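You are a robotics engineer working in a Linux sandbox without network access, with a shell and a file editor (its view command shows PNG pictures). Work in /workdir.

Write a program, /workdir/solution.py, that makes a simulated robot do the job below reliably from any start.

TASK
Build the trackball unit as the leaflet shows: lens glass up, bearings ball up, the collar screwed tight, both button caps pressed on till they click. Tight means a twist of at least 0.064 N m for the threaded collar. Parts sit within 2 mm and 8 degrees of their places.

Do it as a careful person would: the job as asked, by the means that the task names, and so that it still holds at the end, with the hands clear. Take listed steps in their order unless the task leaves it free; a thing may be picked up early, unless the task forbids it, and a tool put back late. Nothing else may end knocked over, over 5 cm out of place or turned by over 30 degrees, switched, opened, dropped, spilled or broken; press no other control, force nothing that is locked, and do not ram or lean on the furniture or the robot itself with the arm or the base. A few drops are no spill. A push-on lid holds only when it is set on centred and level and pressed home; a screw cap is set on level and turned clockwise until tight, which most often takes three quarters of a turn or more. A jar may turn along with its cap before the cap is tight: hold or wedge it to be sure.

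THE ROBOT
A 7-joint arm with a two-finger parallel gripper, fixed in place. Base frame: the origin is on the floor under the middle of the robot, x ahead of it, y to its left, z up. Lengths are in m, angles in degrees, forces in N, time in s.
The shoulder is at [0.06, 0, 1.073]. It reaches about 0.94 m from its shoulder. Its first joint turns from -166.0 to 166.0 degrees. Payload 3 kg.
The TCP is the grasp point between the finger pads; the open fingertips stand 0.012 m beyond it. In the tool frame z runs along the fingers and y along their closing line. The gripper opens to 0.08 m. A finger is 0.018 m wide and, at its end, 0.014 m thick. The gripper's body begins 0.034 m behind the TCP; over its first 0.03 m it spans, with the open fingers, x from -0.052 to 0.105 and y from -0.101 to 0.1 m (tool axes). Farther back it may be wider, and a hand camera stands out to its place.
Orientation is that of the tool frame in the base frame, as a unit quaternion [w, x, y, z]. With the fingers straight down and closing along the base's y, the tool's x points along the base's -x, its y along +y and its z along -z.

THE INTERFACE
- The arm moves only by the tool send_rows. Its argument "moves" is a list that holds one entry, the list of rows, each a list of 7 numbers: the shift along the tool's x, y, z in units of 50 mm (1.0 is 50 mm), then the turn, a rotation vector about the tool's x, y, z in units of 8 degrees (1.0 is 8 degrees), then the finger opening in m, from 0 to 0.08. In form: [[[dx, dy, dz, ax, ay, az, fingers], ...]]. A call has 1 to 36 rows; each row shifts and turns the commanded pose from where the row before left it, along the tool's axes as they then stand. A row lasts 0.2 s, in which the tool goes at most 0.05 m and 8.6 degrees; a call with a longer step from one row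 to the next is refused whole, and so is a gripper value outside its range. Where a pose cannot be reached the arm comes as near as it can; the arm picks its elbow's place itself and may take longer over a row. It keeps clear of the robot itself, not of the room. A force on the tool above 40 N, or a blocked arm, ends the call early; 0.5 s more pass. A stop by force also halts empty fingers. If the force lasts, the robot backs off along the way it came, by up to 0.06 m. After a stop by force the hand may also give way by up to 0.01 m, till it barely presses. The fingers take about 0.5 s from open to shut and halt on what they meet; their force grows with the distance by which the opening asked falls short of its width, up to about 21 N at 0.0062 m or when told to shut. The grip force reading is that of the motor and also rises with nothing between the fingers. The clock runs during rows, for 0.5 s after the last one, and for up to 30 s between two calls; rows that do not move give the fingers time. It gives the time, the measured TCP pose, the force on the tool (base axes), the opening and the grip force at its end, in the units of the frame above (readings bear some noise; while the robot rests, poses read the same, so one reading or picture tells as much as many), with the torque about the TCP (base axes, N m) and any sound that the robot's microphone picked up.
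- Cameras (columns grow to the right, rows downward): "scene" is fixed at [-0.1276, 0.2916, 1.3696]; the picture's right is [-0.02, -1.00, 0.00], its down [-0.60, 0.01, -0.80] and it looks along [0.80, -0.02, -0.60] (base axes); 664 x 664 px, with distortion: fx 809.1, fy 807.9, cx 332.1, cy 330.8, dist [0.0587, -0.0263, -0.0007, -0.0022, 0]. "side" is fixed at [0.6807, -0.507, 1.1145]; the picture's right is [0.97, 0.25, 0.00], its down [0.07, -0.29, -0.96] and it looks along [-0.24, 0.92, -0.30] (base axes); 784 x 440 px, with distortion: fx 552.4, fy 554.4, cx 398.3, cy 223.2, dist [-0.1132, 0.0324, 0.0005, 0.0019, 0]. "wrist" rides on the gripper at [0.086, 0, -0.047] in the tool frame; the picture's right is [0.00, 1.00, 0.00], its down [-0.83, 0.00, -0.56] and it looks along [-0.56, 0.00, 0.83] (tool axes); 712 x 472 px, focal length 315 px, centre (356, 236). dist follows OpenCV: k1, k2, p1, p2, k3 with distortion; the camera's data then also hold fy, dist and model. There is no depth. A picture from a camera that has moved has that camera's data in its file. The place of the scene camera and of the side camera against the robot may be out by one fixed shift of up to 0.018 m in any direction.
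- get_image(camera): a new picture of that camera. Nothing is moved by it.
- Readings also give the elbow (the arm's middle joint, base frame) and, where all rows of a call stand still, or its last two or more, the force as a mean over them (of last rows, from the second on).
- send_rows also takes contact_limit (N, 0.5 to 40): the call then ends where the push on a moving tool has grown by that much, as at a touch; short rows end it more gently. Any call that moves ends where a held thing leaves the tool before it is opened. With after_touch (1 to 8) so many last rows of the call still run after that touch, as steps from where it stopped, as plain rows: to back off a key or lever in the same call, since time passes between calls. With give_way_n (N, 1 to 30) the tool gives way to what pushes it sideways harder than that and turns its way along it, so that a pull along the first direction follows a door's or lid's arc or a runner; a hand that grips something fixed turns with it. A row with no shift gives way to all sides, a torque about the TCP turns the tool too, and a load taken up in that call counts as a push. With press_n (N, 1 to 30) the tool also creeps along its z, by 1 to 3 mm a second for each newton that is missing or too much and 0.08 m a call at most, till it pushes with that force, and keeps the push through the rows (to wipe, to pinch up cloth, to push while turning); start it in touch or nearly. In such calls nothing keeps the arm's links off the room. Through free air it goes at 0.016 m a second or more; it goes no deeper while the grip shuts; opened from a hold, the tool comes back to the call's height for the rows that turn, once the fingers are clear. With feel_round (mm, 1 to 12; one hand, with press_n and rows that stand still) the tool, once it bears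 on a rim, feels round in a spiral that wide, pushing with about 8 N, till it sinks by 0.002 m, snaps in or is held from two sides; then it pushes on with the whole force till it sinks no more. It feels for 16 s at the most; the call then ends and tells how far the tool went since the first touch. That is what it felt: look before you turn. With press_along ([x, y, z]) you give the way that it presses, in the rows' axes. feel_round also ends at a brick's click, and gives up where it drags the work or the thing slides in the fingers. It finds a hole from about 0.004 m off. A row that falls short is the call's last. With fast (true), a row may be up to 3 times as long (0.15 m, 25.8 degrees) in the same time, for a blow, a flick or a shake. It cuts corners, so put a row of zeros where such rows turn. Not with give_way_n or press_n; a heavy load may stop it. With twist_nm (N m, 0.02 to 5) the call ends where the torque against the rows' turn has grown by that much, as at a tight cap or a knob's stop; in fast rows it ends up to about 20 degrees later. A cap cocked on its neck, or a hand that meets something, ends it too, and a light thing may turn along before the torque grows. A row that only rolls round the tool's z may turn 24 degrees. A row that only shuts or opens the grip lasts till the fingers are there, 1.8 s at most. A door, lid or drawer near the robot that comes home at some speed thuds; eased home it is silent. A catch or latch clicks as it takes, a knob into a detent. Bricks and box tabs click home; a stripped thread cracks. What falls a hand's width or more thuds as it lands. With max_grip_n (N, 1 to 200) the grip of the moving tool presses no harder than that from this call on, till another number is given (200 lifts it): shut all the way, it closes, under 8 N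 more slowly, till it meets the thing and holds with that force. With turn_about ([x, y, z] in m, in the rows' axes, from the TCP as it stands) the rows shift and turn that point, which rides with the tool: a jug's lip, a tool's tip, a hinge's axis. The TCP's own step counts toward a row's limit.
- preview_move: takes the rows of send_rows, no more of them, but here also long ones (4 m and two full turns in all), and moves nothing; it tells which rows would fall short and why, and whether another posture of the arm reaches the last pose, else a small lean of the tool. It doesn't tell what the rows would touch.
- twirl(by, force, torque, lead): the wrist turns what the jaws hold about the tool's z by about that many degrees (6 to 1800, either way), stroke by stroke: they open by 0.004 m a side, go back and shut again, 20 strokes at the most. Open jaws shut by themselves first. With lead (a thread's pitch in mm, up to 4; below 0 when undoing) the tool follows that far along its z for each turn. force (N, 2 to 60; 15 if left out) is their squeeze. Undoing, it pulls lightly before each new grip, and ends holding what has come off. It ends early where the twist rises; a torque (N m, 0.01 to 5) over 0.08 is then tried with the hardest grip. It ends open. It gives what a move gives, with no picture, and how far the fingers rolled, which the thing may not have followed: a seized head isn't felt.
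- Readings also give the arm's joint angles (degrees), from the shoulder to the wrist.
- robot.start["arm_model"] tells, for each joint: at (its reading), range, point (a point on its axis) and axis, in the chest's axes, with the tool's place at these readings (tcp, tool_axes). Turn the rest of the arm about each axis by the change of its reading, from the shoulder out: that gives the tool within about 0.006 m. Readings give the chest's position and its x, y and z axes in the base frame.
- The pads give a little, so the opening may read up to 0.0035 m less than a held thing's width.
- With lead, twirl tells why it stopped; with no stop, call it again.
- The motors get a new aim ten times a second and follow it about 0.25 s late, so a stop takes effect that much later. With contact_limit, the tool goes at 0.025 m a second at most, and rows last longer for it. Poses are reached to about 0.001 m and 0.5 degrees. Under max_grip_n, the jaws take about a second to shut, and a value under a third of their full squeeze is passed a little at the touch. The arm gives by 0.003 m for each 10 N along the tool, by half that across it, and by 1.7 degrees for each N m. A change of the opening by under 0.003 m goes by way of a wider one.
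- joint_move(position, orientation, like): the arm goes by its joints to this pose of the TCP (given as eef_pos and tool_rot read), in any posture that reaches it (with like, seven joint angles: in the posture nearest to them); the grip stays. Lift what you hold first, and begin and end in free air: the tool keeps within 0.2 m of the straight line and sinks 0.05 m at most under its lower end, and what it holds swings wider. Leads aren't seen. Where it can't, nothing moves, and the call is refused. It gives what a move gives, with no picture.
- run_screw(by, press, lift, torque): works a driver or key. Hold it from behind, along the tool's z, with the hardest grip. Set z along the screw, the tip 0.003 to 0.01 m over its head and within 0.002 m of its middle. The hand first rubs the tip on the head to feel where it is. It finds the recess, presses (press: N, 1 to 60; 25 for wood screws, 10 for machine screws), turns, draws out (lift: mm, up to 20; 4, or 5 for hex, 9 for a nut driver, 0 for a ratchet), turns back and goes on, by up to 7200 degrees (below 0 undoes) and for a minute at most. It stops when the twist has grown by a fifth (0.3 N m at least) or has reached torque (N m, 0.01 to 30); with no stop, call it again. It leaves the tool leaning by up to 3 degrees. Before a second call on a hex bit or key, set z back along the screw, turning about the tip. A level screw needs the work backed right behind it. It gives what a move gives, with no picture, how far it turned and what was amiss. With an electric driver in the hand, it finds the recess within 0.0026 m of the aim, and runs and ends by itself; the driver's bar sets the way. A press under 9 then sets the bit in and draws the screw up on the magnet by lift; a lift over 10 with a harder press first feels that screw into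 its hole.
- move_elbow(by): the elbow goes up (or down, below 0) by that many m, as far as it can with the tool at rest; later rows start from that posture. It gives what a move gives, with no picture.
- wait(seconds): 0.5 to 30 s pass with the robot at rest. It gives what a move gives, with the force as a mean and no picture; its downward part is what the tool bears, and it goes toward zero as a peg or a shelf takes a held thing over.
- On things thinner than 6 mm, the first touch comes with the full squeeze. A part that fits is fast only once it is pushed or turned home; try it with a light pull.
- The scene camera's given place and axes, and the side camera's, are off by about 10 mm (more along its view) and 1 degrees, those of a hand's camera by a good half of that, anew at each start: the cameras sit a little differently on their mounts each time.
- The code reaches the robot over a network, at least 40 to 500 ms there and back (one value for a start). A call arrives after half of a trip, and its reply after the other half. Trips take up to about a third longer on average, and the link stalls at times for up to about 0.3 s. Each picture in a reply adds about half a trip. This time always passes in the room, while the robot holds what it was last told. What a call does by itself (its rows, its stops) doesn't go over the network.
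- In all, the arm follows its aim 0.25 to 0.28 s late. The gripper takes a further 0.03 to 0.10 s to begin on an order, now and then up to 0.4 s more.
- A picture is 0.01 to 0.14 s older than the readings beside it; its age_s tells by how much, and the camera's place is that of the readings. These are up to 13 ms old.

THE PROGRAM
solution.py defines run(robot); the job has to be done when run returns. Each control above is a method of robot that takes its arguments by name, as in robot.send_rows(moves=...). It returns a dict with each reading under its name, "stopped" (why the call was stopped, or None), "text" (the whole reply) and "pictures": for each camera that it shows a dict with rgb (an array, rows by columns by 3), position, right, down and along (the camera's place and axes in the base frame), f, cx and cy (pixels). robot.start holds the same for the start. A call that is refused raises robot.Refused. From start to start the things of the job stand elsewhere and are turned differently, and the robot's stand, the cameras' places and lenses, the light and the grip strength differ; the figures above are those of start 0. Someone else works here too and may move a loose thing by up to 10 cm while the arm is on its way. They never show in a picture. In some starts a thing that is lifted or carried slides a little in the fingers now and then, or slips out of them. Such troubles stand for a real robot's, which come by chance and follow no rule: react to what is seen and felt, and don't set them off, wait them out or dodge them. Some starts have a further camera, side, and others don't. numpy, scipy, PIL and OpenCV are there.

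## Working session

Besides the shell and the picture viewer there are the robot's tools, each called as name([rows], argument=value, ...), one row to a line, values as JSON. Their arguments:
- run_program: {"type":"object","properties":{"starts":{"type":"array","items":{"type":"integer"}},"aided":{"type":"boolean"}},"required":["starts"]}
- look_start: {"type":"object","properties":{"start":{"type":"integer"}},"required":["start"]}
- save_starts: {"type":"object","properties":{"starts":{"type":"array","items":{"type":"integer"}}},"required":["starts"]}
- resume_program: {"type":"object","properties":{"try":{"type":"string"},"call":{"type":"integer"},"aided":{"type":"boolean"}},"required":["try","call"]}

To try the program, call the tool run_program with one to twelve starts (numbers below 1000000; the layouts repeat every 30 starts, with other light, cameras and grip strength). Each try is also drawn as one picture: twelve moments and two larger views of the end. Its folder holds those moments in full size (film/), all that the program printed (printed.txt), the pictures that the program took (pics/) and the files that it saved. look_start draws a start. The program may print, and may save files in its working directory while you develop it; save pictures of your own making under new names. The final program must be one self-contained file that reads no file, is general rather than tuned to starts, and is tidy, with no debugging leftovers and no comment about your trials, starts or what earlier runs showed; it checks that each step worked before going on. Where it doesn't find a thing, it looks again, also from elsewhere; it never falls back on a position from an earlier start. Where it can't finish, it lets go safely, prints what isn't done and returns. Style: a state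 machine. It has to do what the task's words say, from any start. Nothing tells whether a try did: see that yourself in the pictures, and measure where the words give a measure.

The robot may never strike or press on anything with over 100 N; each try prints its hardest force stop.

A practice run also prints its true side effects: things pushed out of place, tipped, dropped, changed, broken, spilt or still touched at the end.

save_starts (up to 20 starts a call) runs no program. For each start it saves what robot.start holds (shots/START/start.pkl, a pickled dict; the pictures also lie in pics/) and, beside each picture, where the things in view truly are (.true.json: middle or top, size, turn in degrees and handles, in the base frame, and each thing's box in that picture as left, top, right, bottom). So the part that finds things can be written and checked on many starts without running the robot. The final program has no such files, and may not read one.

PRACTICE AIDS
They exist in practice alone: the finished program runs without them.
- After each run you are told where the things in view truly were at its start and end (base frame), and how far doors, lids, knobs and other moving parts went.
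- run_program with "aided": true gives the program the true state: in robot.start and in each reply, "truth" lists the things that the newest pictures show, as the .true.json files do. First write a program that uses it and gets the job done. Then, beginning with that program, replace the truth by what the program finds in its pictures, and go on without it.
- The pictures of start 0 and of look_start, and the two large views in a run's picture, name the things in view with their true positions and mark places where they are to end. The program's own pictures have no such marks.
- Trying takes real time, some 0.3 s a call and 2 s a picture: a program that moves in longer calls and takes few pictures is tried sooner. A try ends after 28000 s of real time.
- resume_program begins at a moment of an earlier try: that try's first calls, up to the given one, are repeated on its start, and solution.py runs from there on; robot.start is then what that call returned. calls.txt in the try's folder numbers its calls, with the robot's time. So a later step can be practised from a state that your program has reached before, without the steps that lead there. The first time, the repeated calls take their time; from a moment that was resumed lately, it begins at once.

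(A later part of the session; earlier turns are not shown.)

run_program(starts=[90,77,94,93,85,98], aided=true)

```text
start 90: the program ran to its end; ended at 2388 s after 791 calls; force stops 0; side effects: none; picture: runs/034_start90/film.png
truly, at the start (base frame, m): weighted foot middle [0.545, 0.311, 0.757], turned -52.0 degrees; blue sensor board middle [0.435, 0.516, 0.755], turned -22.0 degrees; bearing carrier middle [0.651, 0.224, 0.747], turned 173.0 degrees; lens barrel middle [0.408, 0.433, 0.751], turned 70.0 degrees; ball bearing unit middle [0.397, 0.292, 0.748], turned -163.0 degrees; ball bearing unit middle [0.549, 0.204, 0.748], turned 12.0 degrees; ball bearing unit middle [0.42, 0.27, 0.748], turned 105.0 degrees; red ball middle [0.364, 0.368, 0.757], turned 116.0 degrees; threaded collar middle [0.718, 0.269, 0.766], turned 57.0 degrees; button cap middle [0.759, 0.098, 0.746], turned -60.0 degrees; button cap middle [0.641, 0.374, 0.746], turned 42.0 degrees; small parts tray middle [0.446, 0.468, 0.746], turned -42.0 degrees; leaflet middle [0.734, 0.487, 0.873], turned -50.0 degrees
truly, at the end (base frame, m): weighted foot middle [0.545, 0.311, 0.757], turned -52.0 degrees; blue sensor board middle [0.546, 0.311, 0.766], turned -52.0 degrees; bearing carrier middle [0.545, 0.31, 0.772], turned -52.0 degrees; lens barrel middle [0.545, 0.31, 0.775], turned 110.0 degrees; ball bearing unit middle [0.547, 0.297, 0.782], turned -162.0 degrees; ball bearing unit middle [0.556, 0.319, 0.782], turned 8.0 degrees; ball bearing unit middle [0.533, 0.315, 0.782], turned 101.0 degrees; red ball middle [0.545, 0.31, 0.802], turned 101.0 degrees; threaded collar middle [0.663, 0.355, 0.766], turned 12.0 degrees; button cap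 middle [0.759, 0.098, 0.746], turned -60.0 degrees; button cap middle [0.604, 0.412, 0.746], turned 70.0 degrees; leaflet middle [0.734, 0.487, 0.873], turned -50.0 degrees; small parts tray middle [0.446, 0.468, 0.746], turned -42.0 degrees
insert: DROP at row 6
pick: the carrier is not where it was
insert: DROP at row 13
insert: DROP at row 20
insert: stopped in row 10: the held thing left the tool; the commanded pose is now the measured one
pick: the collar is not where it was
pick: the collar is not where it was
pick: the collar is not where it was
pick: the collar is not where it was
pick: the collar is not where it was
pick: the collar is not where it was
pick: the collar is not where it was
pick: the collar is not where it was
pick: the collar is not where it was
pick: the collar is not where it was
pick: the collar is not where it was
pick: the collar is not where it was
Traceback (most recent call last):
  File "solution.py", line 2170, in run
    try: b.run(getattr(b, first))
         ~~~~~^^^^^^^^^^^^^^^^^^^
  File "solution.py", line 1681, in run
    state = state()
  File "solution.py", line 2156, in g
    try: return f()
                ~^^
  File "solution.py", line 1981, in recover
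    arm.grip(arm.opening or arm.width + 8)
    ~~~~~~~~^^^^^^^^^^^^^^^^^^^^^^^^^^^^^^
  File "solution.py", line 458, in grip
    self.send([[0] * 6 + [self.opening / 1000]])
    ~~~~~~~~~^^^^^^^^^^^^^^^^^^^^^^^^^^^^^^^^^^^
  File "solution.py", line 391, in send
    self.reply = self.robot.send_rows(moves=[batch], max_grip_n=self.squeeze, **options)
                 ~~~~~~~~~~~~~~~~~~~~^^^^^^^^^^^^^^^^^^^^^^^^^^^^^^^^^^^^^^^^^^^^^^^^^^^
  File "solution.py", line 2124, in call
    if FAULTS and s.n - s.since > 420: raise KeyboardInterrupt
                                       ^^^^^^^^^^^^^^^^^^^^^^^
KeyboardInterrupt

start 77: the program ran to its end; ended at 1265 s after 636 calls; force stops 0; side effects: none; picture: runs/034_start77/film.png
truly, at the start (base frame, m): weighted foot middle [0.621, 0.404, 0.757], turned 151.0 degrees; blue sensor board middle [0.358, 0.58, 0.755], turned -24.0 degrees; bearing carrier middle [0.473, 0.346, 0.747], turned -30.0 degrees; lens barrel middle [0.342, 0.412, 0.747], turned 104.0 degrees; ball bearing unit middle [0.44, 0.438, 0.748], turned -116.0 degrees; ball bearing unit middle [0.531, 0.385, 0.748], turned 67.0 degrees; ball bearing unit middle [0.524, 0.526, 0.748], turned -87.0 degrees; red ball middle [0.324, 0.505, 0.761], turned -33.0 degrees; threaded collar middle [0.739, 0.207, 0.766], turned -137.0 degrees; button cap middle [0.801, 0.301, 0.746], turned -99.0 degrees; button cap middle [0.75, 0.362, 0.746], turned -109.0 degrees; small parts tray middle [0.367, 0.532, 0.746], turned -44.0 degrees
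truly, at the end (base frame, m): weighted foot middle [0.621, 0.404, 0.757], turned 148.0 degrees; blue sensor board middle [0.62, 0.404, 0.766], turned 148.0 degrees; bearing carrier middle [0.62, 0.404, 0.772], turned 148.0 degrees; lens barrel middle [0.62, 0.404, 0.775], turned 86.0 degrees; ball bearing unit middle [0.634, 0.403, 0.782], turned -116.0 degrees; ball bearing unit middle [0.613, 0.392, 0.782], turned 69.0 degrees; ball bearing unit middle [0.614, 0.416, 0.782], turned -66.0 degrees; red ball middle [0.62, 0.404, 0.801], turned -58.0 degrees; threaded collar middle [0.621, 0.404, 0.782], turned -140.0 degrees; button cap middle [0.661, 0.379, 0.763], turned -32.0 degrees; button cap middle [0.581, 0.429, 0.763], turned -32.0 degrees; leaflet middle [0.745, 0.575, 0.873], turned -45.0 degrees; small parts tray middle [0.367, 0.532, 0.746], turned -44.0 degrees
insert: DROP at row 21
insert: stopped in row 18: the held thing left the tool; the commanded pose is now the measured one
insert: the bearing is askew in the fingers
insert: the bearing is askew in the fingers
put_aside: stopped in row 7: the held thing left the tool; the commanded pose is now the measured one
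pick: stopped in row 15: the held thing left the tool; the commanded pose is now the measured one
insert: DROP at row 7
insert: DROP at row 12
insert: DROP at row 6
The trackball unit is built.

start 94: the program ran to its end; ended at 920 s after 455 calls; force stops 0; side effects: none; picture: runs/034_start94/film.png
truly, at the start (base frame, m): weighted foot middle [0.522, 0.343, 0.757], turned 67.0 degrees; blue sensor board middle [0.414, 0.6, 0.755], turned -27.0 degrees; bearing carrier middle [0.528, 0.155, 0.747], turned 23.0 degrees; lens barrel middle [0.456, 0.481, 0.751], turned 45.0 degrees; ball bearing unit middle [0.33, 0.349, 0.748], turned -48.0 degrees; ball bearing unit middle [0.272, 0.626, 0.748], turned -118.0 degrees; ball bearing unit middle [0.365, 0.389, 0.748], turned 79.0 degrees; red ball middle [0.311, 0.694, 0.757], turned -50.0 degrees; threaded collar middle [0.61, 0.26, 0.766], turned 179.0 degrees; button cap middle [0.59, 0.108, 0.746], turned -108.0 degrees; button cap middle [0.809, 0.167, 0.746], turned -164.0 degrees
truly, at the end (base frame, m): weighted foot middle [0.521, 0.343, 0.757], turned 67.0 degrees; blue sensor board middle [0.521, 0.342, 0.766], turned 67.0 degrees; bearing carrier middle [0.522, 0.342, 0.772], turned 67.0 degrees; lens barrel middle [0.521, 0.342, 0.775], turned 48.0 degrees; ball bearing unit middle [0.523, 0.329, 0.782], turned -51.0 degrees; ball bearing unit middle [0.532, 0.35, 0.782], turned -121.0 degrees; ball bearing unit middle [0.509, 0.347, 0.782], turned 76.0 degrees; red ball middle [0.522, 0.342, 0.802], turned -41.0 degrees; threaded collar middle [0.521, 0.343, 0.782], turned -165.0 degrees; button cap middle [0.503, 0.299, 0.763], turned -113.0 degrees; button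 cap middle [0.54, 0.386, 0.763], turned -113.0 degrees; small parts tray middle [0.421, 0.551, 0.746], turned -47.0 degrees; leaflet middle [0.674, 0.575, 0.873], turned -45.0 degrees
insert: DROP at row 7
insert: DROP at row 14
insert: DROP at row 8
insert: DROP at row 6
The trackball unit is built.

start 93: the program ran to its end; ended at 1337 s after 704 calls; force stops 0; side effects: none; picture: runs/034_start93/film.png
truly, at the start (base frame, m): weighted foot middle [0.472, 0.493, 0.757], turned -137.0 degrees; blue sensor board middle [0.342, 0.649, 0.755], turned -22.0 degrees; bearing carrier middle [0.35, 0.422, 0.747], turned 1.0 degrees; lens barrel middle [0.288, 0.478, 0.747], turned -50.0 degrees; ball bearing unit middle [0.557, 0.281, 0.748], turned -119.0 degrees; ball bearing unit middle [0.611, 0.307, 0.748], turned -101.0 degrees; ball bearing unit middle [0.556, 0.481, 0.748], turned -66.0 degrees; red ball middle [0.364, 0.53, 0.761], turned 112.0 degrees; threaded collar middle [0.516, 0.365, 0.766], turned -101.0 degrees; button cap middle [0.606, 0.438, 0.746], turned 41.0 degrees; button cap middle [0.778, 0.289, 0.746], turned -16.0 degrees
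truly, at the end (base frame, m): weighted foot middle [0.472, 0.494, 0.757], turned -152.0 degrees; blue sensor board middle [0.472, 0.493, 0.766], turned -152.0 degrees; bearing carrier middle [0.472, 0.493, 0.772], turned -152.0 degrees; lens barrel middle [0.473, 0.493, 0.775], turned -89.0 degrees; ball bearing unit middle [0.478, 0.481, 0.782], turned -141.0 degrees; ball bearing unit middle [0.479, 0.505, 0.782], turned -141.0 degrees; ball bearing unit middle [0.459, 0.494, 0.782], turned -5.0 degrees; red ball middle [0.472, 0.493, 0.802], turned 87.0 degrees; threaded collar middle [0.472, 0.494, 0.782], turned -113.0 degrees; button cap middle [0.514, 0.516, 0.763], turned -151.0 degrees; button cap middle [0.431, 0.471, 0.763], turned 28.0 degrees; leaflet middle [0.686, 0.585, 0.873], turned -47.0 degrees; small parts tray middle [0.354, 0.601, 0.746], turned -42.0 degrees
insert: DROP at row 18
pick: the bearing is not where it was
pick: stopped in row 9: the held thing left the tool; the commanded pose is now the measured one
insert: the bearing does not go in
insert: DROP at row 14
insert: DROP at row 28
insert: DROP at row 29
The trackball unit is built.

start 85: the program ran to its end; ended at 1651 s after 650 calls; force stops 0; side effects: none; picture: runs/034_start85/film.png
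truly, at the start (base frame, m): weighted foot middle [0.559, 0.382, 0.757], turned -50.0 degrees; blue sensor board middle [0.34, 0.529, 0.755], turned -34.0 degrees; bearing carrier middle [0.56, 0.228, 0.747], turned -74.0 degrees; lens barrel middle [0.48, 0.517, 0.747], turned 170.0 degrees; ball bearing unit middle [0.468, 0.263, 0.748], turned -179.0 degrees; ball bearing unit middle [0.484, 0.301, 0.748], turned 161.0 degrees; ball bearing unit middle [0.314, 0.632, 0.748], turned -45.0 degrees; red ball middle [0.397, 0.429, 0.761], turned 111.0 degrees; threaded collar middle [0.689, 0.303, 0.766], turned -62.0 degrees; button cap middle [0.395, 0.339, 0.746], turned -9.0 degrees; button cap middle [0.708, 0.101, 0.746], turned -144.0 degrees; small parts tray middle [0.341, 0.48, 0.746], turned -54.0 degrees; leaflet middle [0.655, 0.567, 0.873], turned -45.0 degrees
truly, at the end (base frame, m): weighted foot middle [0.559, 0.382, 0.757], turned -50.0 degrees; blue sensor board middle [0.559, 0.382, 0.766], turned -50.0 degrees; bearing carrier middle [0.559, 0.382, 0.772], turned -50.0 degrees; lens barrel middle [0.56, 0.383, 0.775], turned -132.0 degrees; ball bearing unit middle [0.57, 0.391, 0.782], turned -174.0 degrees; ball bearing unit middle [0.562, 0.369, 0.782], turned 158.0 degrees; ball bearing unit middle [0.546, 0.387, 0.782], turned -39.0 degrees; red ball middle [0.559, 0.382, 0.801], turned 115.0 degrees; threaded collar middle [0.559, 0.382, 0.782], turned -61.0 degrees; button cap middle [0.529, 0.417, 0.763], turned -50.0 degrees; button cap middle [0.59, 0.346, 0.763], turned -50.0 degrees; leaflet middle [0.655, 0.567, 0.873], turned -45.0 degrees; small parts tray middle [0.341, 0.48, 0.746], turned -54.0 degrees
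insert: DROP at row 6
insert: DROP at row 16
insert: DROP at row 4
insert: DROP at row 18
The trackball unit is built.

start 98: the program ran to its end; ended at 1814 s after 826 calls; force stops 0; side effects: none; picture: runs/034_start98/film.png
truly, at the start (base frame, m): weighted foot middle [0.603, 0.522, 0.757], turned 172.0 degrees; blue sensor board middle [0.365, 0.654, 0.755], turned -23.0 degrees; bearing carrier middle [0.726, 0.157, 0.747], turned -177.0 degrees; lens barrel middle [0.434, 0.784, 0.747], turned 3.0 degrees; ball bearing unit middle [0.541, 0.447, 0.748], turned 32.0 degrees; ball bearing unit middle [0.666, 0.445, 0.748], turned 63.0 degrees; ball bearing unit middle [0.47, 0.513, 0.748], turned -66.0 degrees; red ball middle [0.31, 0.768, 0.757], turned 52.0 degrees; threaded collar middle [0.464, 0.425, 0.766], turned -34.0 degrees; button cap middle [0.653, 0.307, 0.746], turned 26.0 degrees; button cap middle [0.718, 0.285, 0.746], turned -16.0 degrees; small parts tray middle [0.376, 0.606, 0.746], turned -43.0 degrees
truly, at the end (base frame, m): 
insert: DROP at row 20
insert: DROP at row 25
insert: DROP at row 14
insert: DROP at row 17
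Not fitted: white cap
```

```bash
cd /workdir && python3 tmp/drops.py 034 2>&1 | cut -c1-260; grep -n "collar7" runs/034_start90/dev.log | cut -c1-170 | sed -n 1,50p
```

```text
034_start77 636 DONE
    lens2 77+61 fpi[D]RxsxfpirOK  @89 [42, 21, 23] tilt 0 
    bearing4 165+137 fpi[slip]Rxfpi!Raxfpi!Ra[slip]RxfpirOK  @177 [38, -23, 24] tilt 0 @267 [-21, 131, 5] tilt 90 229 bearing is askew in fingers|263 bearing is askew in fingers
    bearing5 302+116 fp[slip]RxfpfpfpirOK  @316 [-23, 121, 5] tilt 90 
    ball6 418+44 fpi[D]RxfpirOK  @430 [261, 48, 21] tilt 51 
    orange cap8 529+46 fpi[D]RxfpirOK  @541 [-82, -26, 6] tilt 0 
    white cap9 575+60 fpfpi[D]RxfpirOK  @604 [-88, 103, 6] tilt 0 
034_start85 650 DONE
    carrier1 50+46 fpi[D]RxfpirOK  @62 [100, -88, 7] tilt 0 
    lens2 96+295 fpi[D]RxsxfffsxffsxffsxffsxffsxffsxfpxfpirOK  @108 [-9, -5, 44] tilt 62 
    bearing3 391+44 fpi[D]RxfpirOK  @403 [59, -92, 5] tilt 90 
    bearing5 459+62 fpfpfpirOK  
    collar7 543+56 fpi[D]RxtrOK  @554 [0, 0, 47] tilt 0 
034_start90 791 FAILED
    board0 0+113 Wfpi[D]RxsxffpfpirOK  @38 [-202, 32, 12] tilt 15 
    carrier1 113+52 fp!RxsxfpirOK  121 carrier is not where it was
    lens2 165+59 fpi[D]RxsxfpirOK  @177 [-60, -12, 23] tilt 0 
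    ball6 309+61 fpi[D]RaxfpirOK  @325 [141, -65, 63] tilt 20 
    collar7 370+421 fpi[slip]Rxsxfp!Rxsxfp!Rxsxfp!Rxsxfp!Rxsxfp!Rxsxfp!Rxsxfp!Rxsxfp!Rxsxf  @381 [38, 120, 26] tilt 180 416 collar is not where it was|451 collar is not where it was|485 collar is not where it was|522 collar is not where it was
034_start93 704 DONE
    bearing3 97+86 fpi[D]Rxfp!Rxfp[slip]RxfpirOK  @109 [15, 4, 44] tilt 90 @150 [81, 330, 4] tilt 180 128 bearing is not where it was
    bearing5 207+235 fpi!RaxfpfpfpirOK  363 bearing does not go in
    ball6 442+50 fpi[D]RaxfpirOK  @454 [-7, 221, 63] tilt 41 
    orange cap8 560+84 fpfpi[D]RxfpfpirOK  @589 [46, 5, 26] tilt 14 
    white cap9 644+59 fpi[D]RxfpfpirOK  @656 [-54, 7, 25] tilt 28 
034_start94 455 DONE
    board0 0+81 Wfpi[D]RxsxfpirOK  @38 [159, 162, 6] tilt 0 
    lens2 105+86 fpi[D]RxfpfpfpirOK  @117 [122, 153, 10] tilt 90 
    bearing3 191+46 fpi[D]RxfpirOK  @203 [-12, 115, 8] tilt 0 
    ball6 290+53 fpi[D]RxsxfpirOK  @303 [217, 296, 17] tilt 72 
    orange cap8 401+28 fpirxOK  
034_start98 826 FAILED
    bearing3 132+70 fpi[D]RxfpxfpirOK  @144 [-12, -6, 41] tilt 143 
    bearing5 246+69 fpfpfpirOK  
    ball6 315+63 fpfpi[D]RxfpirOK  @347 [86, -34, 17] tilt 61 
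    collar7 378+109 fpi[D]RxsxfpfpitrOK  @389 [53, 201, 27] tilt 90 
    white cap9 512+314 fpi[D]RxfpfpfpfpfpfpfpfpfpfpfpffpfpfpfpGIVEUP  @524 [-104, 16, 6] tilt 180 
268:370 find_part:collar7 >> t=979.3 real=903 cpu=124
269:374 find_part:collar7 target [(np.float64(0.6607853419513083), np.float64(0.0))]
270:374 pick:collar7 >> t=989.0 real=909 cpu=125
271:377 pick:collar7  refit collar d [0.16, 0.16, 0.0] -4.08 s 0.74
272:380 pick:collar7  take [-0.74, -0.12, 33.37] [0.03, 0.25] -137.85 s 0.74 w 53.70
273:380 insert:collar7 >> t=1004.7 real=916 cpu=125
274:381 insert:collar7 TROUBLE stopped in row 10: the held thing left the tool; the commanded pose is now the measured one
275:381 recover:collar7 >> t=1007.8 real=919 cpu=125
276:383 examine_foot:collar7 >> t=1010.3 real=920 cpu=125
277:391 examine_foot:collar7  refit foot d [-0.26, -0.02, 0.0] -0.06 s 0.92
278:391 examine_foot:collar7 foot [-0.26, -0.02, 0.0] -0.06 0.92
279:391 examine_foot:collar7  refit collar d [-0.14, 0.15, 0.55] -0.04 s 0.14
280:391 examine_foot:collar7  refit collar d [0.13, 0.2, 0.22] -0.06 s 0.13
281:391 examine_foot:collar7  refit collar d [0.3, 0.45, 0.81] -0.01 s 0.17
282:391 examine_foot:collar7  refit collar d [0.17, 0.24, -2.11] -0.21 s 0.16
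283:391 examine_foot:collar7 seen [-0.17, 0.51, 6.31] 0.78 -0.01 0.17
284:391 search:collar7 >> t=1034.5 real=931 cpu=126
285:399 examine_foot:collar7 >> t=1066.7 real=947 cpu=128
286:405 examine_foot:collar7  refit foot d [0.12, 0.11, 0.0] -0.01 s 0.89
287:405 examine_foot:collar7 foot [0.12, 0.11, 0.0] -0.01 0.89
288:405 examine_foot:collar7  refit ball d [0.19, -0.46, 0.17] 0.22 s 0.65
289:405 examine_foot:collar7  refit ball d [0.18, -0.46, -2.33] 0.21 s 0.65
290:405 examine_foot:collar7  refit ball d [0.18, -0.47, -5.33] 0.21 s 0.63
291:405 examine_foot:collar7  refit ball d [0.37, -0.05, -1.71] -0.33 s 0.11
292:405 examine_foot:collar7 seen [0.48, -0.14, 0.17] 0.40 0.21 0.65
293:405 place_foot:collar7 >> t=1082.7 real=957 cpu=130
294:405 find_part:collar7 >> t=1082.7 real=957 cpu=130
295:411 find_part:collar7 target []
296:411 pick:collar7 >> t=1103.4 real=968 cpu=132
297:416 pick:collar7  refit collar d [1.21, 0.39, 0.0] 9.75 s 0.24
298:416 pick:collar7 TROUBLE the collar is not where it was
299:416 recover:collar7 >> t=1120.6 real=976 cpu=132
300:417 examine_foot:collar7 >> t=1122.8 real=977 cpu=132
301:425 examine_foot:collar7  refit foot d [-0.14, -0.12, 0.0] 0.04 s 0.87
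302:425 examine_foot:collar7 foot [-0.14, -0.12, 0.0] 0.04 0.87
303:425 examine_foot:collar7  refit collar d [-0.27, -0.07, 0.56] -0.06 s 0.13
304:425 examine_foot:collar7  refit collar d [-0.73, -0.75, 0.56] 0.13 s 0.12
305:425 examine_foot:collar7  refit collar d [0.27, 0.11, 0.4] 0.09 s 0.15
306:425 examine_foot:collar7  refit collar d [1.16, -0.48, 0.84] -0.07 s 0.11
307:425 examine_foot:collar7 seen [0.07, 0.28, 5.9] 0.83 0.09 0.15
308:425 search:collar7 >> t=1147.6 real=993 cpu=136
309:433 examine_foot:collar7 >> t=1182.7 real=1013 cpu=137
310:441 examine_foot:collar7  refit foot d [0.16, 0.05, 0.0] -0.08 s 0.82
311:441 examine_foot:collar7 foot [0.16, 0.05, 0.0] -0.08 0.82
312:441 examine_foot:collar7  refit ball d [-0.02, -0.44, 0.29] -0.21 s 0.65
313:441 examine_foot:collar7  refit ball d [-0.01, -0.45, -2.21] -0.19 s 0.65
314:441 examine_foot:collar7  refit ball d [-0.02, -0.42, -5.21] -0.10 s 0.63
315:441 examine_foot:collar7  refit ball d [0.29, -0.06, -1.03] 0.12 s 0.10
316:441 examine_foot:collar7 seen [0.35, -0.29, 0.29] 0.13 -0.19 0.65
317:441 place_foot:collar7 >> t=1206.4 real=1030 cpu=139
```

```bash
cd /workdir && grep "white cap9" runs/034_start98/dev.log | grep -v ">>\|refit" | cut -d' ' -f1,2,4- | cut -c1-150 | sed -n 1,60p; cat tmp/t36.py; cat tmp/t30.py
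```

```text
516 find_part:white target [(np.float64(0.6158818331432623), np.float64(0.0))]
523 pick:white  take [0.42, 0.01, 17.79] [0.14, -0.09] -0.00 s 0.68 w 38.90
524 insert:white TROUBLE DROP at row 17
532 examine_foot:white foot [0.1, -0.01, 0.0] 0.04 0.85
538 find_part:white target [(np.float64(0.7023694910784727), np.float64(180.0))]
545 pick:white  take [-0.76, -0.01, 2.09] [9.66, 0.05] 179.98 s 0.75 w 39.50
547 pick:white  load 0.89 False [-0.3, 0.01, 0.07] 10.27
547 pick:white  check_load [-1.07, -0.0, 2.17] [10.22, 0.0] 179.69 s 0.89 w 39.30
557 find_part:white target [(np.float64(0.7101833831061554), np.float64(180.0))]
564 pick:white  take [0.74, 0.01, 5.02] [21.47, -0.07] -0.20 s 0.79 w 39.00
567 pick:white  load 0.87 False [-0.35, -0.0, 1.04] 22.63
567 pick:white  check_load [0.39, 0.01, 6.06] [22.04, -0.05] -0.13 s 0.87 w 39.00
577 find_part:white target [(np.float64(0.5573562721853802), np.float64(180.0))]
584 pick:white  take [-0.17, 0.0, 0.64] [-0.16, -0.03] 179.92 s 0.73 w 39.30
586 pick:white  load 0.77 False [-0.09, -0.0, 0.19] 0.03
586 pick:white  check_load [-0.27, 0.0, 0.82] [-0.01, -0.03] -179.90 s 0.77 w 39.10
596 find_part:white target [(np.float64(0.5448876568270515), np.float64(180.0))]
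603 pick:white  take [0.8, 0.04, 0.93] [-0.01, -0.41] -180.00 s 0.75 w 39.40
605 pick:white  load 0.86 False [0.13, -0.0, -0.19] 0.47
605 pick:white  check_load [0.94, 0.04, 0.75] [-0.22, -0.41] -179.44 s 0.86 w 39.40
615 find_part:white target [(np.float64(0.6798679451897702), np.float64(180.0))]
622 pick:white  take [-0.65, 0.03, 4.34] [-40.37, -0.32] -179.95 s 0.69 w 39.50
624 pick:white  load 0.62 False [0.07, 0.02, 0.41] 44.76
624 pick:white  check_load [-0.58, 0.05, 4.74] [-40.35, -0.5] -179.70 s 0.62 w 39.50
634 find_part:white target [(np.float64(0.6139453004174726), np.float64(180.0))]
641 pick:white  take [0.02, 0.0, 1.24] [-0.16, -0.03] 179.71 s 0.79 w 39.30
643 pick:white  load 0.73 False [-0.08, -0.0, 0.36] 0.04
643 pick:white  check_load [-0.06, 0.0, 1.6] [0.02, -0.03] 179.89 s 0.73 w 39.30
653 find_part:white target [(np.float64(0.7153864780212694), np.float64(180.0))]
660 pick:white  take [-0.0, -0.03, 1.23] [-0.06, 0.32] -179.98 s 0.79 w 39.40
662 pick:white  load 0.80 False [-0.07, -0.0, -0.02] 0.32
662 pick:white  check_load [-0.08, -0.03, 1.22] [0.05, 0.32] 179.77 s 0.80 w 39.40
672 find_part:white target [(np.float64(0.743147221128798), np.float64(180.0))]
679 pick:white  take [-1.68, -0.01, 5.44] [-40.51, 0.12] -179.84 s 0.68 w 39.20
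681 pick:white  load 0.63 False [-0.22, 0.0, -0.31] 45.21
681 pick:white  check_load [-1.89, -0.01, 5.13] [-40.67, 0.08] -179.78 s 0.63 w 39.20
691 find_part:white target [(np.float64(0.591809679112736), np.float64(180.0))]
698 pick:white  take [-0.81, 0.01, 1.13] [-0.22, -0.13] 179.90 s 0.78 w 39.00
700 pick:white  load 0.81 False [0.12, -0.0, 0.11] 0.38
700 pick:white  check_load [-0.69, 0.01, 1.24] [-0.36, -0.13] -180.00 s 0.81 w 39.00
710 find_part:white target [(np.float64(0.7143528669744861), np.float64(180.0))]
717 pick:white  take [-5.55, -0.01, 9.22] [-40.62, 0.09] 179.92 s 0.68 w 39.10
719 pick:white  load 0.59 False [0.05, 0.0, 0.38] 45.08
719 pick:white  check_load [-5.5, -0.01, 9.6] [-40.58, 0.08] 179.92 s 0.59 w 39.10
729 find_part:white target []
736 pick:white  take [-3.91, -0.0, 7.9] [53.09, 0.02] -176.62 s 0.62 w 39.30
740 pick:white  load 0.88 False [0.86, 0.12, 1.3] 113.33
740 pick:white  check_load [-3.05, 0.12, 9.2] [52.6, -1.13] -178.00 s 0.88 w 39.30
748 find_part:white target [(np.float64(0.5247124929700404), np.float64(180.0))]
754 find_part:white target [(np.float64(0.792186524781674), np.float64(179.99999914622634))]
761 pick:white  take [1.25, 0.02, 4.38] [21.31, -0.21] 0.09 s 0.53 w 39.10
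763 pick:white  load 0.88 False [0.2, -0.01, -0.0] 21.21
763 pick:white  check_load [1.45, 0.01, 4.38] [20.73, -0.1] 0.39 s 0.88 w 39.00
773 find_part:white target [(np.float64(0.5266927163837269), np.float64(180.0))]
780 pick:white  take [-0.59, -0.0, 2.64] [0.0, -0.0] -179.88 s 0.71 w 39.40
782 pick:white  load 0.77 False [-0.6, -0.0, 0.41] 0.86
782 pick:white  check_load [-1.19, -0.0, 3.04] [0.86, -0.0] 179.82 s 0.77 w 39.40
792 find_part:white target [(np.float64(0.7038680678326689), np.float64(179.99999914622634))]
799 pick:white  take [-0.81, -0.01, 3.63] [-40.47, 0.07] -179.68 s 0.68 w 39.40
801 pick:white  load 0.47 False [0.03, 0.01, 0.39] 44.90
# t36.py name half run:call ... : crops around the true place of a thing (or the foot's middle top)
exec(open('/workdir/tmp/dev.py').read())
ims=[]; cache={}
for a in sys.argv[3:]:
    run,cs=a.split(':'); P=cache.setdefault(run,None) or pics(run); cache[run]=P
    for c in map(int,cs.split(',')):
        k=max(k for k in P if k<=c); v=P[k]
        if sys.argv[1]=='top': at=v.world.foot.at(UP*40)
        else:
            T=[t for t in v.truth if sys.argv[1] in t['name']]
            if not T: continue
            at=min((np.array(t['centre'])*1000 for t in T),key=lambda p:np.linalg.norm(v.project(p)-v.centre))
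        ims.append(crop(v,at,int(sys.argv[2]),260,[],f'{run[-2:]}:{k}'))
sheet(ims,6)
# t30.py run:call ... : the target as believed at a pick snapshot, drawn in the last two pictures
exec(open('/workdir/tmp/dev.py').read())
NM={'board':'board','carrier':'carrier','lens':'lens','bearing':'ball bearing','ball':'red ball','collar':'collar','orange cap':'cap','white cap':'cap'}
ims=[]
for a in sys.argv[1:]:
    run,c=a.split(':'); c=int(c); L=pickle.load(open(glob.glob(f'/workdir/runs/{run}*/log.pkl')[0],'rb')); P=pics(run)
    c=max(k for k in L['snaps'] if k<=c); st=_loads(L['snaps'][c]); t=st['target']; cs=[k for k in P if k<=c][-2:]
    T=min((x for k in cs for x in P[k].truth if NM[t.kind.name] in x['name']),key=lambda x:np.linalg.norm(np.array(x['centre'])*1000-t.middle))
    print(a,st['_state'],t.kind.name,'err',(t.middle-np.array(T['centre'])*1000).round(1),f"tilt {t.tilt:.0f}/{T['tilt']} s {t.score:.2f} r {flat(t.p-SHOULDER):.0f} bottom {t.bottom-st['world'].table:.1f}")
    ims+=[crop(P[k],t.middle,75,300,[t],a) for k in cs]
sheet(ims,4)
```

```bash
cd /workdir && python3 tmp/t30.py 034_start90:411 034_start90:447 034_start98:557 034_start98:729 034_start93:125 034_start77:190; cat tmp/t31.py
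```

```text
034_start90:411 pick collar err [-1.4 -0.2  0.2] tilt 0/180 s 0.77 r 698 bottom 0.0
034_start90:447 find_part collar err [-1.4 -0.2  0.2] tilt 0/180 s 0.77 r 698 bottom 0.0
# t31.py run:call ... : plans a move at a pick snapshot
exec(open('/workdir/tmp/dev.py').read())
for a in sys.argv[1:]:
    run,c=a.split(':'); c=int(c); L=pickle.load(open(glob.glob(f'/workdir/runs/{run}*/log.pkl')[0],'rb'))
    c=max(k for k in L['snaps'] if k<=c); st=_loads(L['snaps'][c]); t=st['target']; w=st['world']; w.top_view=_loads(L['top']); t0=time.time()
    G=moving_grasps(w,t,30); t1=time.time(); T=plan_move(w,t)
    def d(g): return f"(turn {wrap(g.yaw-bearing_of(t.R[:,2])):.0f} pitch {g.pitch} tips {(FINGER@g.R[2]).min()+g.p[2]-t.middle[2]:.1f} flaw {grip_flaw(t,g):.2f} room {grasp_room(w,t,g)[0]:.1f})"
    print(a,t.kind.name,f'tilt {t.tilt:.0f}',len(G),f'{t1-t0:.1f}s {time.time()-t1:.1f}s',T and (d(T.grasp),round(T.release.pitch),round(T.release.yaw-azimuth(T.release.p))))Traceback (most recent call last):
  File "/workdir/tmp/t30.py", line 8, in <module>
    T=min((x for k in cs for x in P[k].truth if NM[t.kind.name] in x['name']),key=lambda x:np.linalg.norm(np.array(x['centre'])*1000-t.middle))
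ValueError: min() iterable argument is empty
```

View /workdir/tmp/a.png

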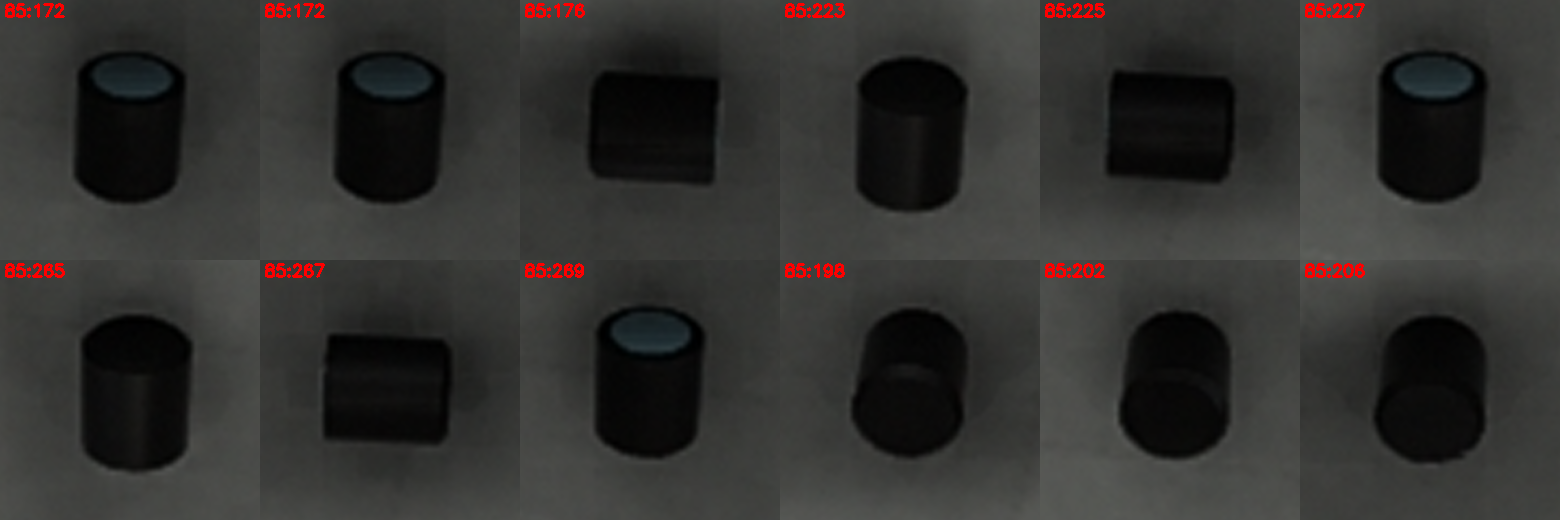

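```bash
cd /workdir && sed -i "s/key=lambda x:np.linalg.norm(np.array(x\['centre'\])\*1000-t.middle))/key=lambda x:np.linalg.norm(np.array(x['centre'])*1000-t.middle),default=dict(centre=[0,0,0],tilt=-1))/" tmp/t30.py && python3 tmp/t30.py 034_start90:411 034_start98:557 034_start98:729 034_start93:125 034_start77:190 034_start93:147
```

```text
034_start90:411 pick collar err [-1.4 -0.2  0.2] tilt 0/180 s 0.77 r 698 bottom 0.0
034_start98:557 pick white cap err [671.8 381.1 745.8] tilt 180/-1 s 0.71 r 721 bottom 0.0
034_start98:729 pick white cap err [-0.1 -0.1  0.1] tilt 90/90 s 0.76 r 723 bottom 0.0
034_start93:125 pick bearing err [-0.3 -0.1  0.6] tilt 77/90 s 0.81 r 633 bottom 38.3
034_start77:190 pick bearing err [0.  0.2 0.2] tilt 0/0 s 0.72 r 698 bottom 16.0
034_start93:147 pick bearing err [ 0.3 -0.1  0.2] tilt 91/90 s 0.84 r 633 bottom 39.6
```

View /workdir/tmp/a.png

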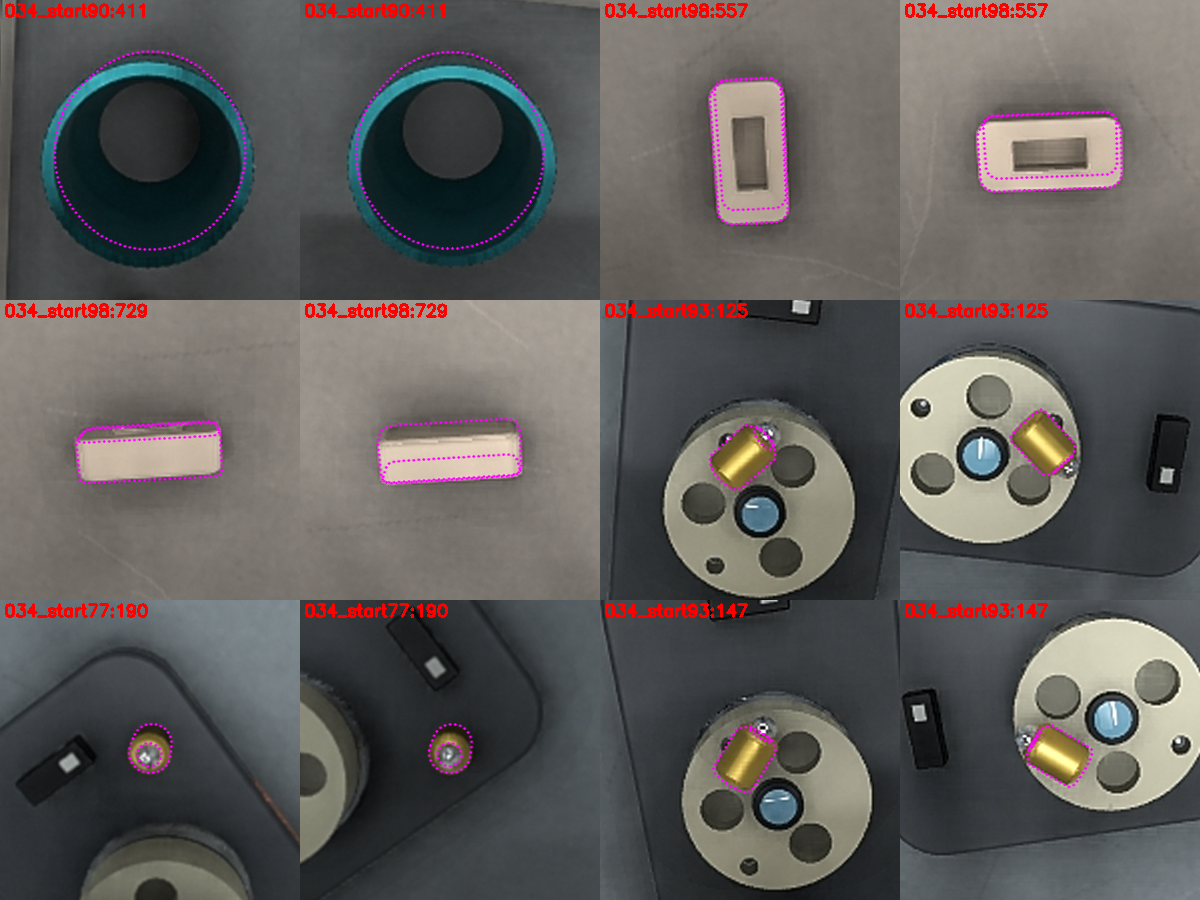

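```bash
cd /workdir && awk '$1>=125 && $1<=158' runs/034_start93/calls.log | cut -c1-200 | grep -v find_part; grep "bearing5" runs/034_start93/dev.log | grep -v "refit" | cut -d' ' -f1,2,3- | cut -c1-130 | grep -v "down" | head -60
```

```text
126 pick:bearing3 1 {} 263.5 [440.0, 499.3, 847.4] [-0.1, 0.0, 0.2] [0.03, -0.05, 0.03] 0.008 0.0 j [32, -50, 56] []
127 pick:bearing3 24 {} 269.1 [464.2, 480.5, 815.4] [-0.7, 1.1, -0.4] [0.01, 0.0, 0.0] 0.022 0.0 j [-9, -39, 18] ['mean force: [0.21, -0.12, -0.06]']
129 recover:bearing3 1 {} 270.3 [464.2, 480.5, 815.4] [0.6, 0.9, 0.2] [0.01, 0.0, 0.01] 0.022 0.0 j [-9, -39, 18] ['mean force: [0.11, -0.39, -0.08]']
130 examine_foot:bearing3 9 {} 272.8 [462.4, 492.8, 850.5] [-0.7, 0.3, -0.4] [0.04, 0.01, 0.0] 0.022 0.1 j [14, -12, 41] ['mean force: [-0.22, -0.22, -0.02]']
132 examine_foot:bearing3 18 {} 277.5 [473.2, 483.2, 852.3] [0.2, 0.1, 1.1] [-0.01, 0.0, 0.03] 0.022 0.0 j [31, -27, 44] ['mean force: [0.1, -0.22, 0.16]']
134 examine_foot:bearing3 18 {} 282.0 [482.7, 493.3, 852.1] [0.0, 0.3, 0.6] [0.01, -0.01, 0.01] 0.022 0.0 j [45, -40, 51] ['mean force: [-0.05, 0.12, 0.12]']
142 pick:bearing3 1 {} 303.5 [480.4, 455.5, 846.8] [-0.5, -0.2, 0.5] [0.01, 0.01, -0.02] 0.022 0.2 j [19, 18, 35] []
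143 pick:bearing3 16 {} 307.3 [464.0, 479.5, 815.0] [0.2, 0.1, -0.1] [-0.01, 0.0, 0.02] 0.022 0.0 j [-6, -41, 20] ['mean force: [0.22, 0.09, 0.03]']
145 pick:bearing3 1 {} 308.5 [462.6, 479.5, 810.2] [-0.6, -0.3, 0.3] [0.02, 0.01, -0.03] 0.022 0.1 j [-6, -42, 20] []
146 pick:bearing3 7 {'contact_limit': 4} 310.5 [462.3, 479.7, 796.1] [1.4, -0.5, 0.5] [-0.03, 0.02, -0.03] 0.022 0.0 j [-7, -42, 18] []
147 pick:bearing3 1 {} 311.7 [462.3, 479.6, 796.4] [0.0, -1.1, 0.4] [-0.02, -0.02, 0.03] 0.0086 18.9 j [-7, -42, 18] ['mean force: [0.13, -0.24, 0.24]']
148 pick:bearing3 27 {} 317.8 [619.3, 207.4, 813.8] [-0.3, -0.3, 0.1] [-0.01, 0.05, -0.03] 0.0086 18.7 j [19, 12, 85] ['mean force: [0.13, -0.22, 0.14]']
150 pick:bearing3 9 {'contact_limit': 4} 321.2 [620.6, 207.8, 779.8] [0.8, 0.3, -0.3] [0.01, -0.03, 0.02] 0.0003 0.0 j [18, 11, 83] ['mean force: [0.14, -0.37, 0.47]', 'stopped in row 9: the held thin
151 recover:bearing3 1 {} 322.0 [620.6, 207.8, 779.8] [-0.9, 0.1, -0.7] [0.0, 0.02, 0.02] 0.0003 0.0 j [18, 11, 83] ['mean force: [0.2, -0.15, 0.01]']
152 recover:bearing3 1 {} 323.0 [620.5, 207.8, 779.8] [-0.1, -0.3, -0.6] [-0.02, -0.01, 0.0] 0.0087 0.1 j [18, 11, 83] ['mean force: [0.05, 0.34, -0.04]']
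153 examine_foot:bearing3 15 {} 326.7 [464.9, 497.0, 848.8] [0.8, -0.5, -0.4] [0.03, -0.03, 0.0] 0.0087 0.0 j [11, -10, 41] ['mean force: [0.15, 0.13, -0.06]']
155 examine_foot:bearing3 18 {} 331.3 [466.4, 484.5, 853.1] [0.0, 0.1, -0.4] [0.01, -0.03, -0.03] 0.0087 0.1 j [29, -24, 43] ['mean force: [-0.12, -0.09, 0.05]']
157 examine_foot:bearing3 18 {} 335.9 [481.3, 489.5, 852.1] [-0.2, 0.5, -1.0] [-0.02, -0.02, -0.05] 0.0087 0.2 j [43, -38, 49] ['mean force: [-0.09, -0.07, -0.1]']
207 find_part:bearing5 >> t=426.5 real=519 cpu=51
211 find_part:bearing5 target [(np.float64(0.6082035028783093), np.float64(0.0))]
211 pick:bearing5 >> t=435.1 real=528 cpu=53
218 pick:bearing5  take [-1.02, -0.02, 16.62] [0.1, 0.12] -162.42 s 0.71 w 9.10
218 insert:bearing5 >> t=449.9 real=537 cpu=53
221 insert:bearing5  load 0.71 True [-0.72, 0.0, -2.46] 175.64
224 insert:bearing5  load again 0.47 False [-0.1, 0.0, -1.67] 179.86
224 insert:bearing5  check_load [-1.12, -0.02, 14.95] [0.06, 0.12] -162.42 s 0.47 w 9.10
231 insert:bearing5 peck False [-1.1, -0.3, 2.43] [-0.89, 0.36, -1.41]
235 insert:bearing5 peck False [0.84, 0.28, -1.61] [0.05, -0.3, -3.03]
241 insert:bearing5 peck False [0.54, -0.7, 1.51] [-1.14, 2.11, -1.99]
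244 insert:bearing5 peck False [0.41, -0.71, -1.6] [-0.08, -0.11, -1.46]
252 insert:bearing5 peck False [0.42, 0.54, 2.71] [-0.47, -0.13, -1.94]
255 insert:bearing5 peck False [0.26, -0.08, -2.7] [2.91, -2.19, -4.85]
258 insert:bearing5  load 0.66 True [2.2, -0.0, -0.72] 162.31
261 insert:bearing5  load again 0.58 False [-0.06, -0.0, -0.09] 179.83
261 insert:bearing5  check_load [-0.19, -0.02, 14.16] [0.11, 0.12] -162.42 s 0.58 w 9.10
267 insert:bearing5 peck False [0.73, -0.93, 2.53] [0.61, -0.63, -2.59]
270 insert:bearing5 peck False [1.06, -0.76, -2.41] [1.35, -1.27, -4.11]
277 insert:bearing5 peck False [1.08, 0.03, 2.42] [-0.62, -0.0, -2.3]
280 insert:bearing5 peck False [0.89, -0.91, -2.5] [0.99, -0.22, -2.36]
288 insert:bearing5 peck False [0.1, -0.78, 2.72] [0.63, -0.38, -5.02]
291 insert:bearing5 peck False [1.2, -0.59, -2.71] [1.52, -0.66, -2.68]
294 insert:bearing5  load 0.53 False [-0.03, -0.0, 0.06] 179.80
294 insert:bearing5  check_load [-0.2, -0.02, 14.2] [0.15, 0.12] -162.42 s 0.53 w 9.10
300 insert:bearing5 peck False [0.27, -0.79, 2.58] [0.34, -0.03, -2.6]
303 insert:bearing5 peck False [1.19, -0.19, -2.61] [0.11, 0.59, -2.32]
311 insert:bearing5 peck False [-0.48, 0.9, 1.42] [0.03, -0.83, -1.85]
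314 insert:bearing5 peck False [0.8, 0.01, -1.4] [0.29, 0.18, -1.61]
324 insert:bearing5 peck False [0.57, 0.42, 2.71] [-0.49, 0.03, -2.34]
327 insert:bearing5 peck False [0.54, 0.14, -2.61] [2.83, -1.22, -4.81]
330 insert:bearing5  load 0.49 False [-0.1, -0.0, -0.47] 179.74
330 insert:bearing5  check_load [-0.22, -0.02, 13.68] [0.23, 0.12] -162.42 s 0.49 w 9.10
335 insert:bearing5 peck False [0.16, 0.47, 1.05] [-0.52, -1.2, -3.61]
339 insert:bearing5 peck False [0.34, -0.04, -1.5] [-0.05, 0.02, -2.25]
348 insert:bearing5 peck False [-0.18, -0.38, 2.71] [-0.04, -0.26, -2.28]
351 insert:bearing5 peck False [0.81, -0.02, -2.91] [0.96, -0.98, -3.88]
358 insert:bearing5 peck False [-0.02, -0.07, 1.82] [-0.92, -0.19, -1.51]
361 insert:bearing5 peck False [0.59, -0.02, -1.51] [0.32, -0.09, -2.71]
363 insert:bearing5 TROUBLE the bearing does not go in
363 recover:bearing5 >> t=637.7 real=799 cpu=56
364 put_aside:bearing5 >> t=638.5 real=800 cpu=56
366 put_aside:bearing5  load 0.51 False [0.03, -0.0, 0.11] 179.76
366 put_aside:bearing5  check_load [-0.69, -0.02, 14.14] [0.2, 0.12] -162.42 s 0.51 w 9.10
370 examine_foot:bearing5 >> t=652.0 real=814 cpu=57
376 examine_foot:bearing5 foot [0.23, -0.16, 0.0] 0.00 0.89
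376 examine_foot:bearing5 seen [0.01, -0.11, 0.36] 0.33 0.00 0.87
376 place_foot:bearing5 >> t=664.3 real=825 cpu=59
376 find_part:bearing5 >> t=664.3 real=825 cpu=59
382 find_part:bearing5 target [(np.float64(0.7143729471149667), np.float64(90.0))]
382 pick:bearing5 >> t=680.6 real=840 cpu=62
390 pick:bearing5  take [9.19, -0.25, 8.51] [-57.27, 1.81] -68.41 s 0.70 w 8.90
392 pick:bearing5  load 0.80 True [-1.3, 0.0, 3.65] 122.84
395 pick:bearing5  load again 0.76 False [0.07, 0.01, -0.33] 90.01
395 pick:bearing5  check_load [9.26, -0.25, 8.18] [-57.27, 1.78] -97.41 s 0.76 w 8.90
399 find_part:bearing5 >> t=717.9 real=867 cpu=63
405 find_part:bearing5 target [(np.float64(0.7264409113541693), np.float64(90.0))]
405 pick:bearing5 >> t=731.9 real=877 cpu=66
412 pick:bearing5  take [-2.62, -0.07, 15.51] [53.2, 0.5] 0.29 s 0.78 w 8.80
414 pick:bearing5  load 0.99 False [-0.09, -0.0, -0.14] 111.87
```

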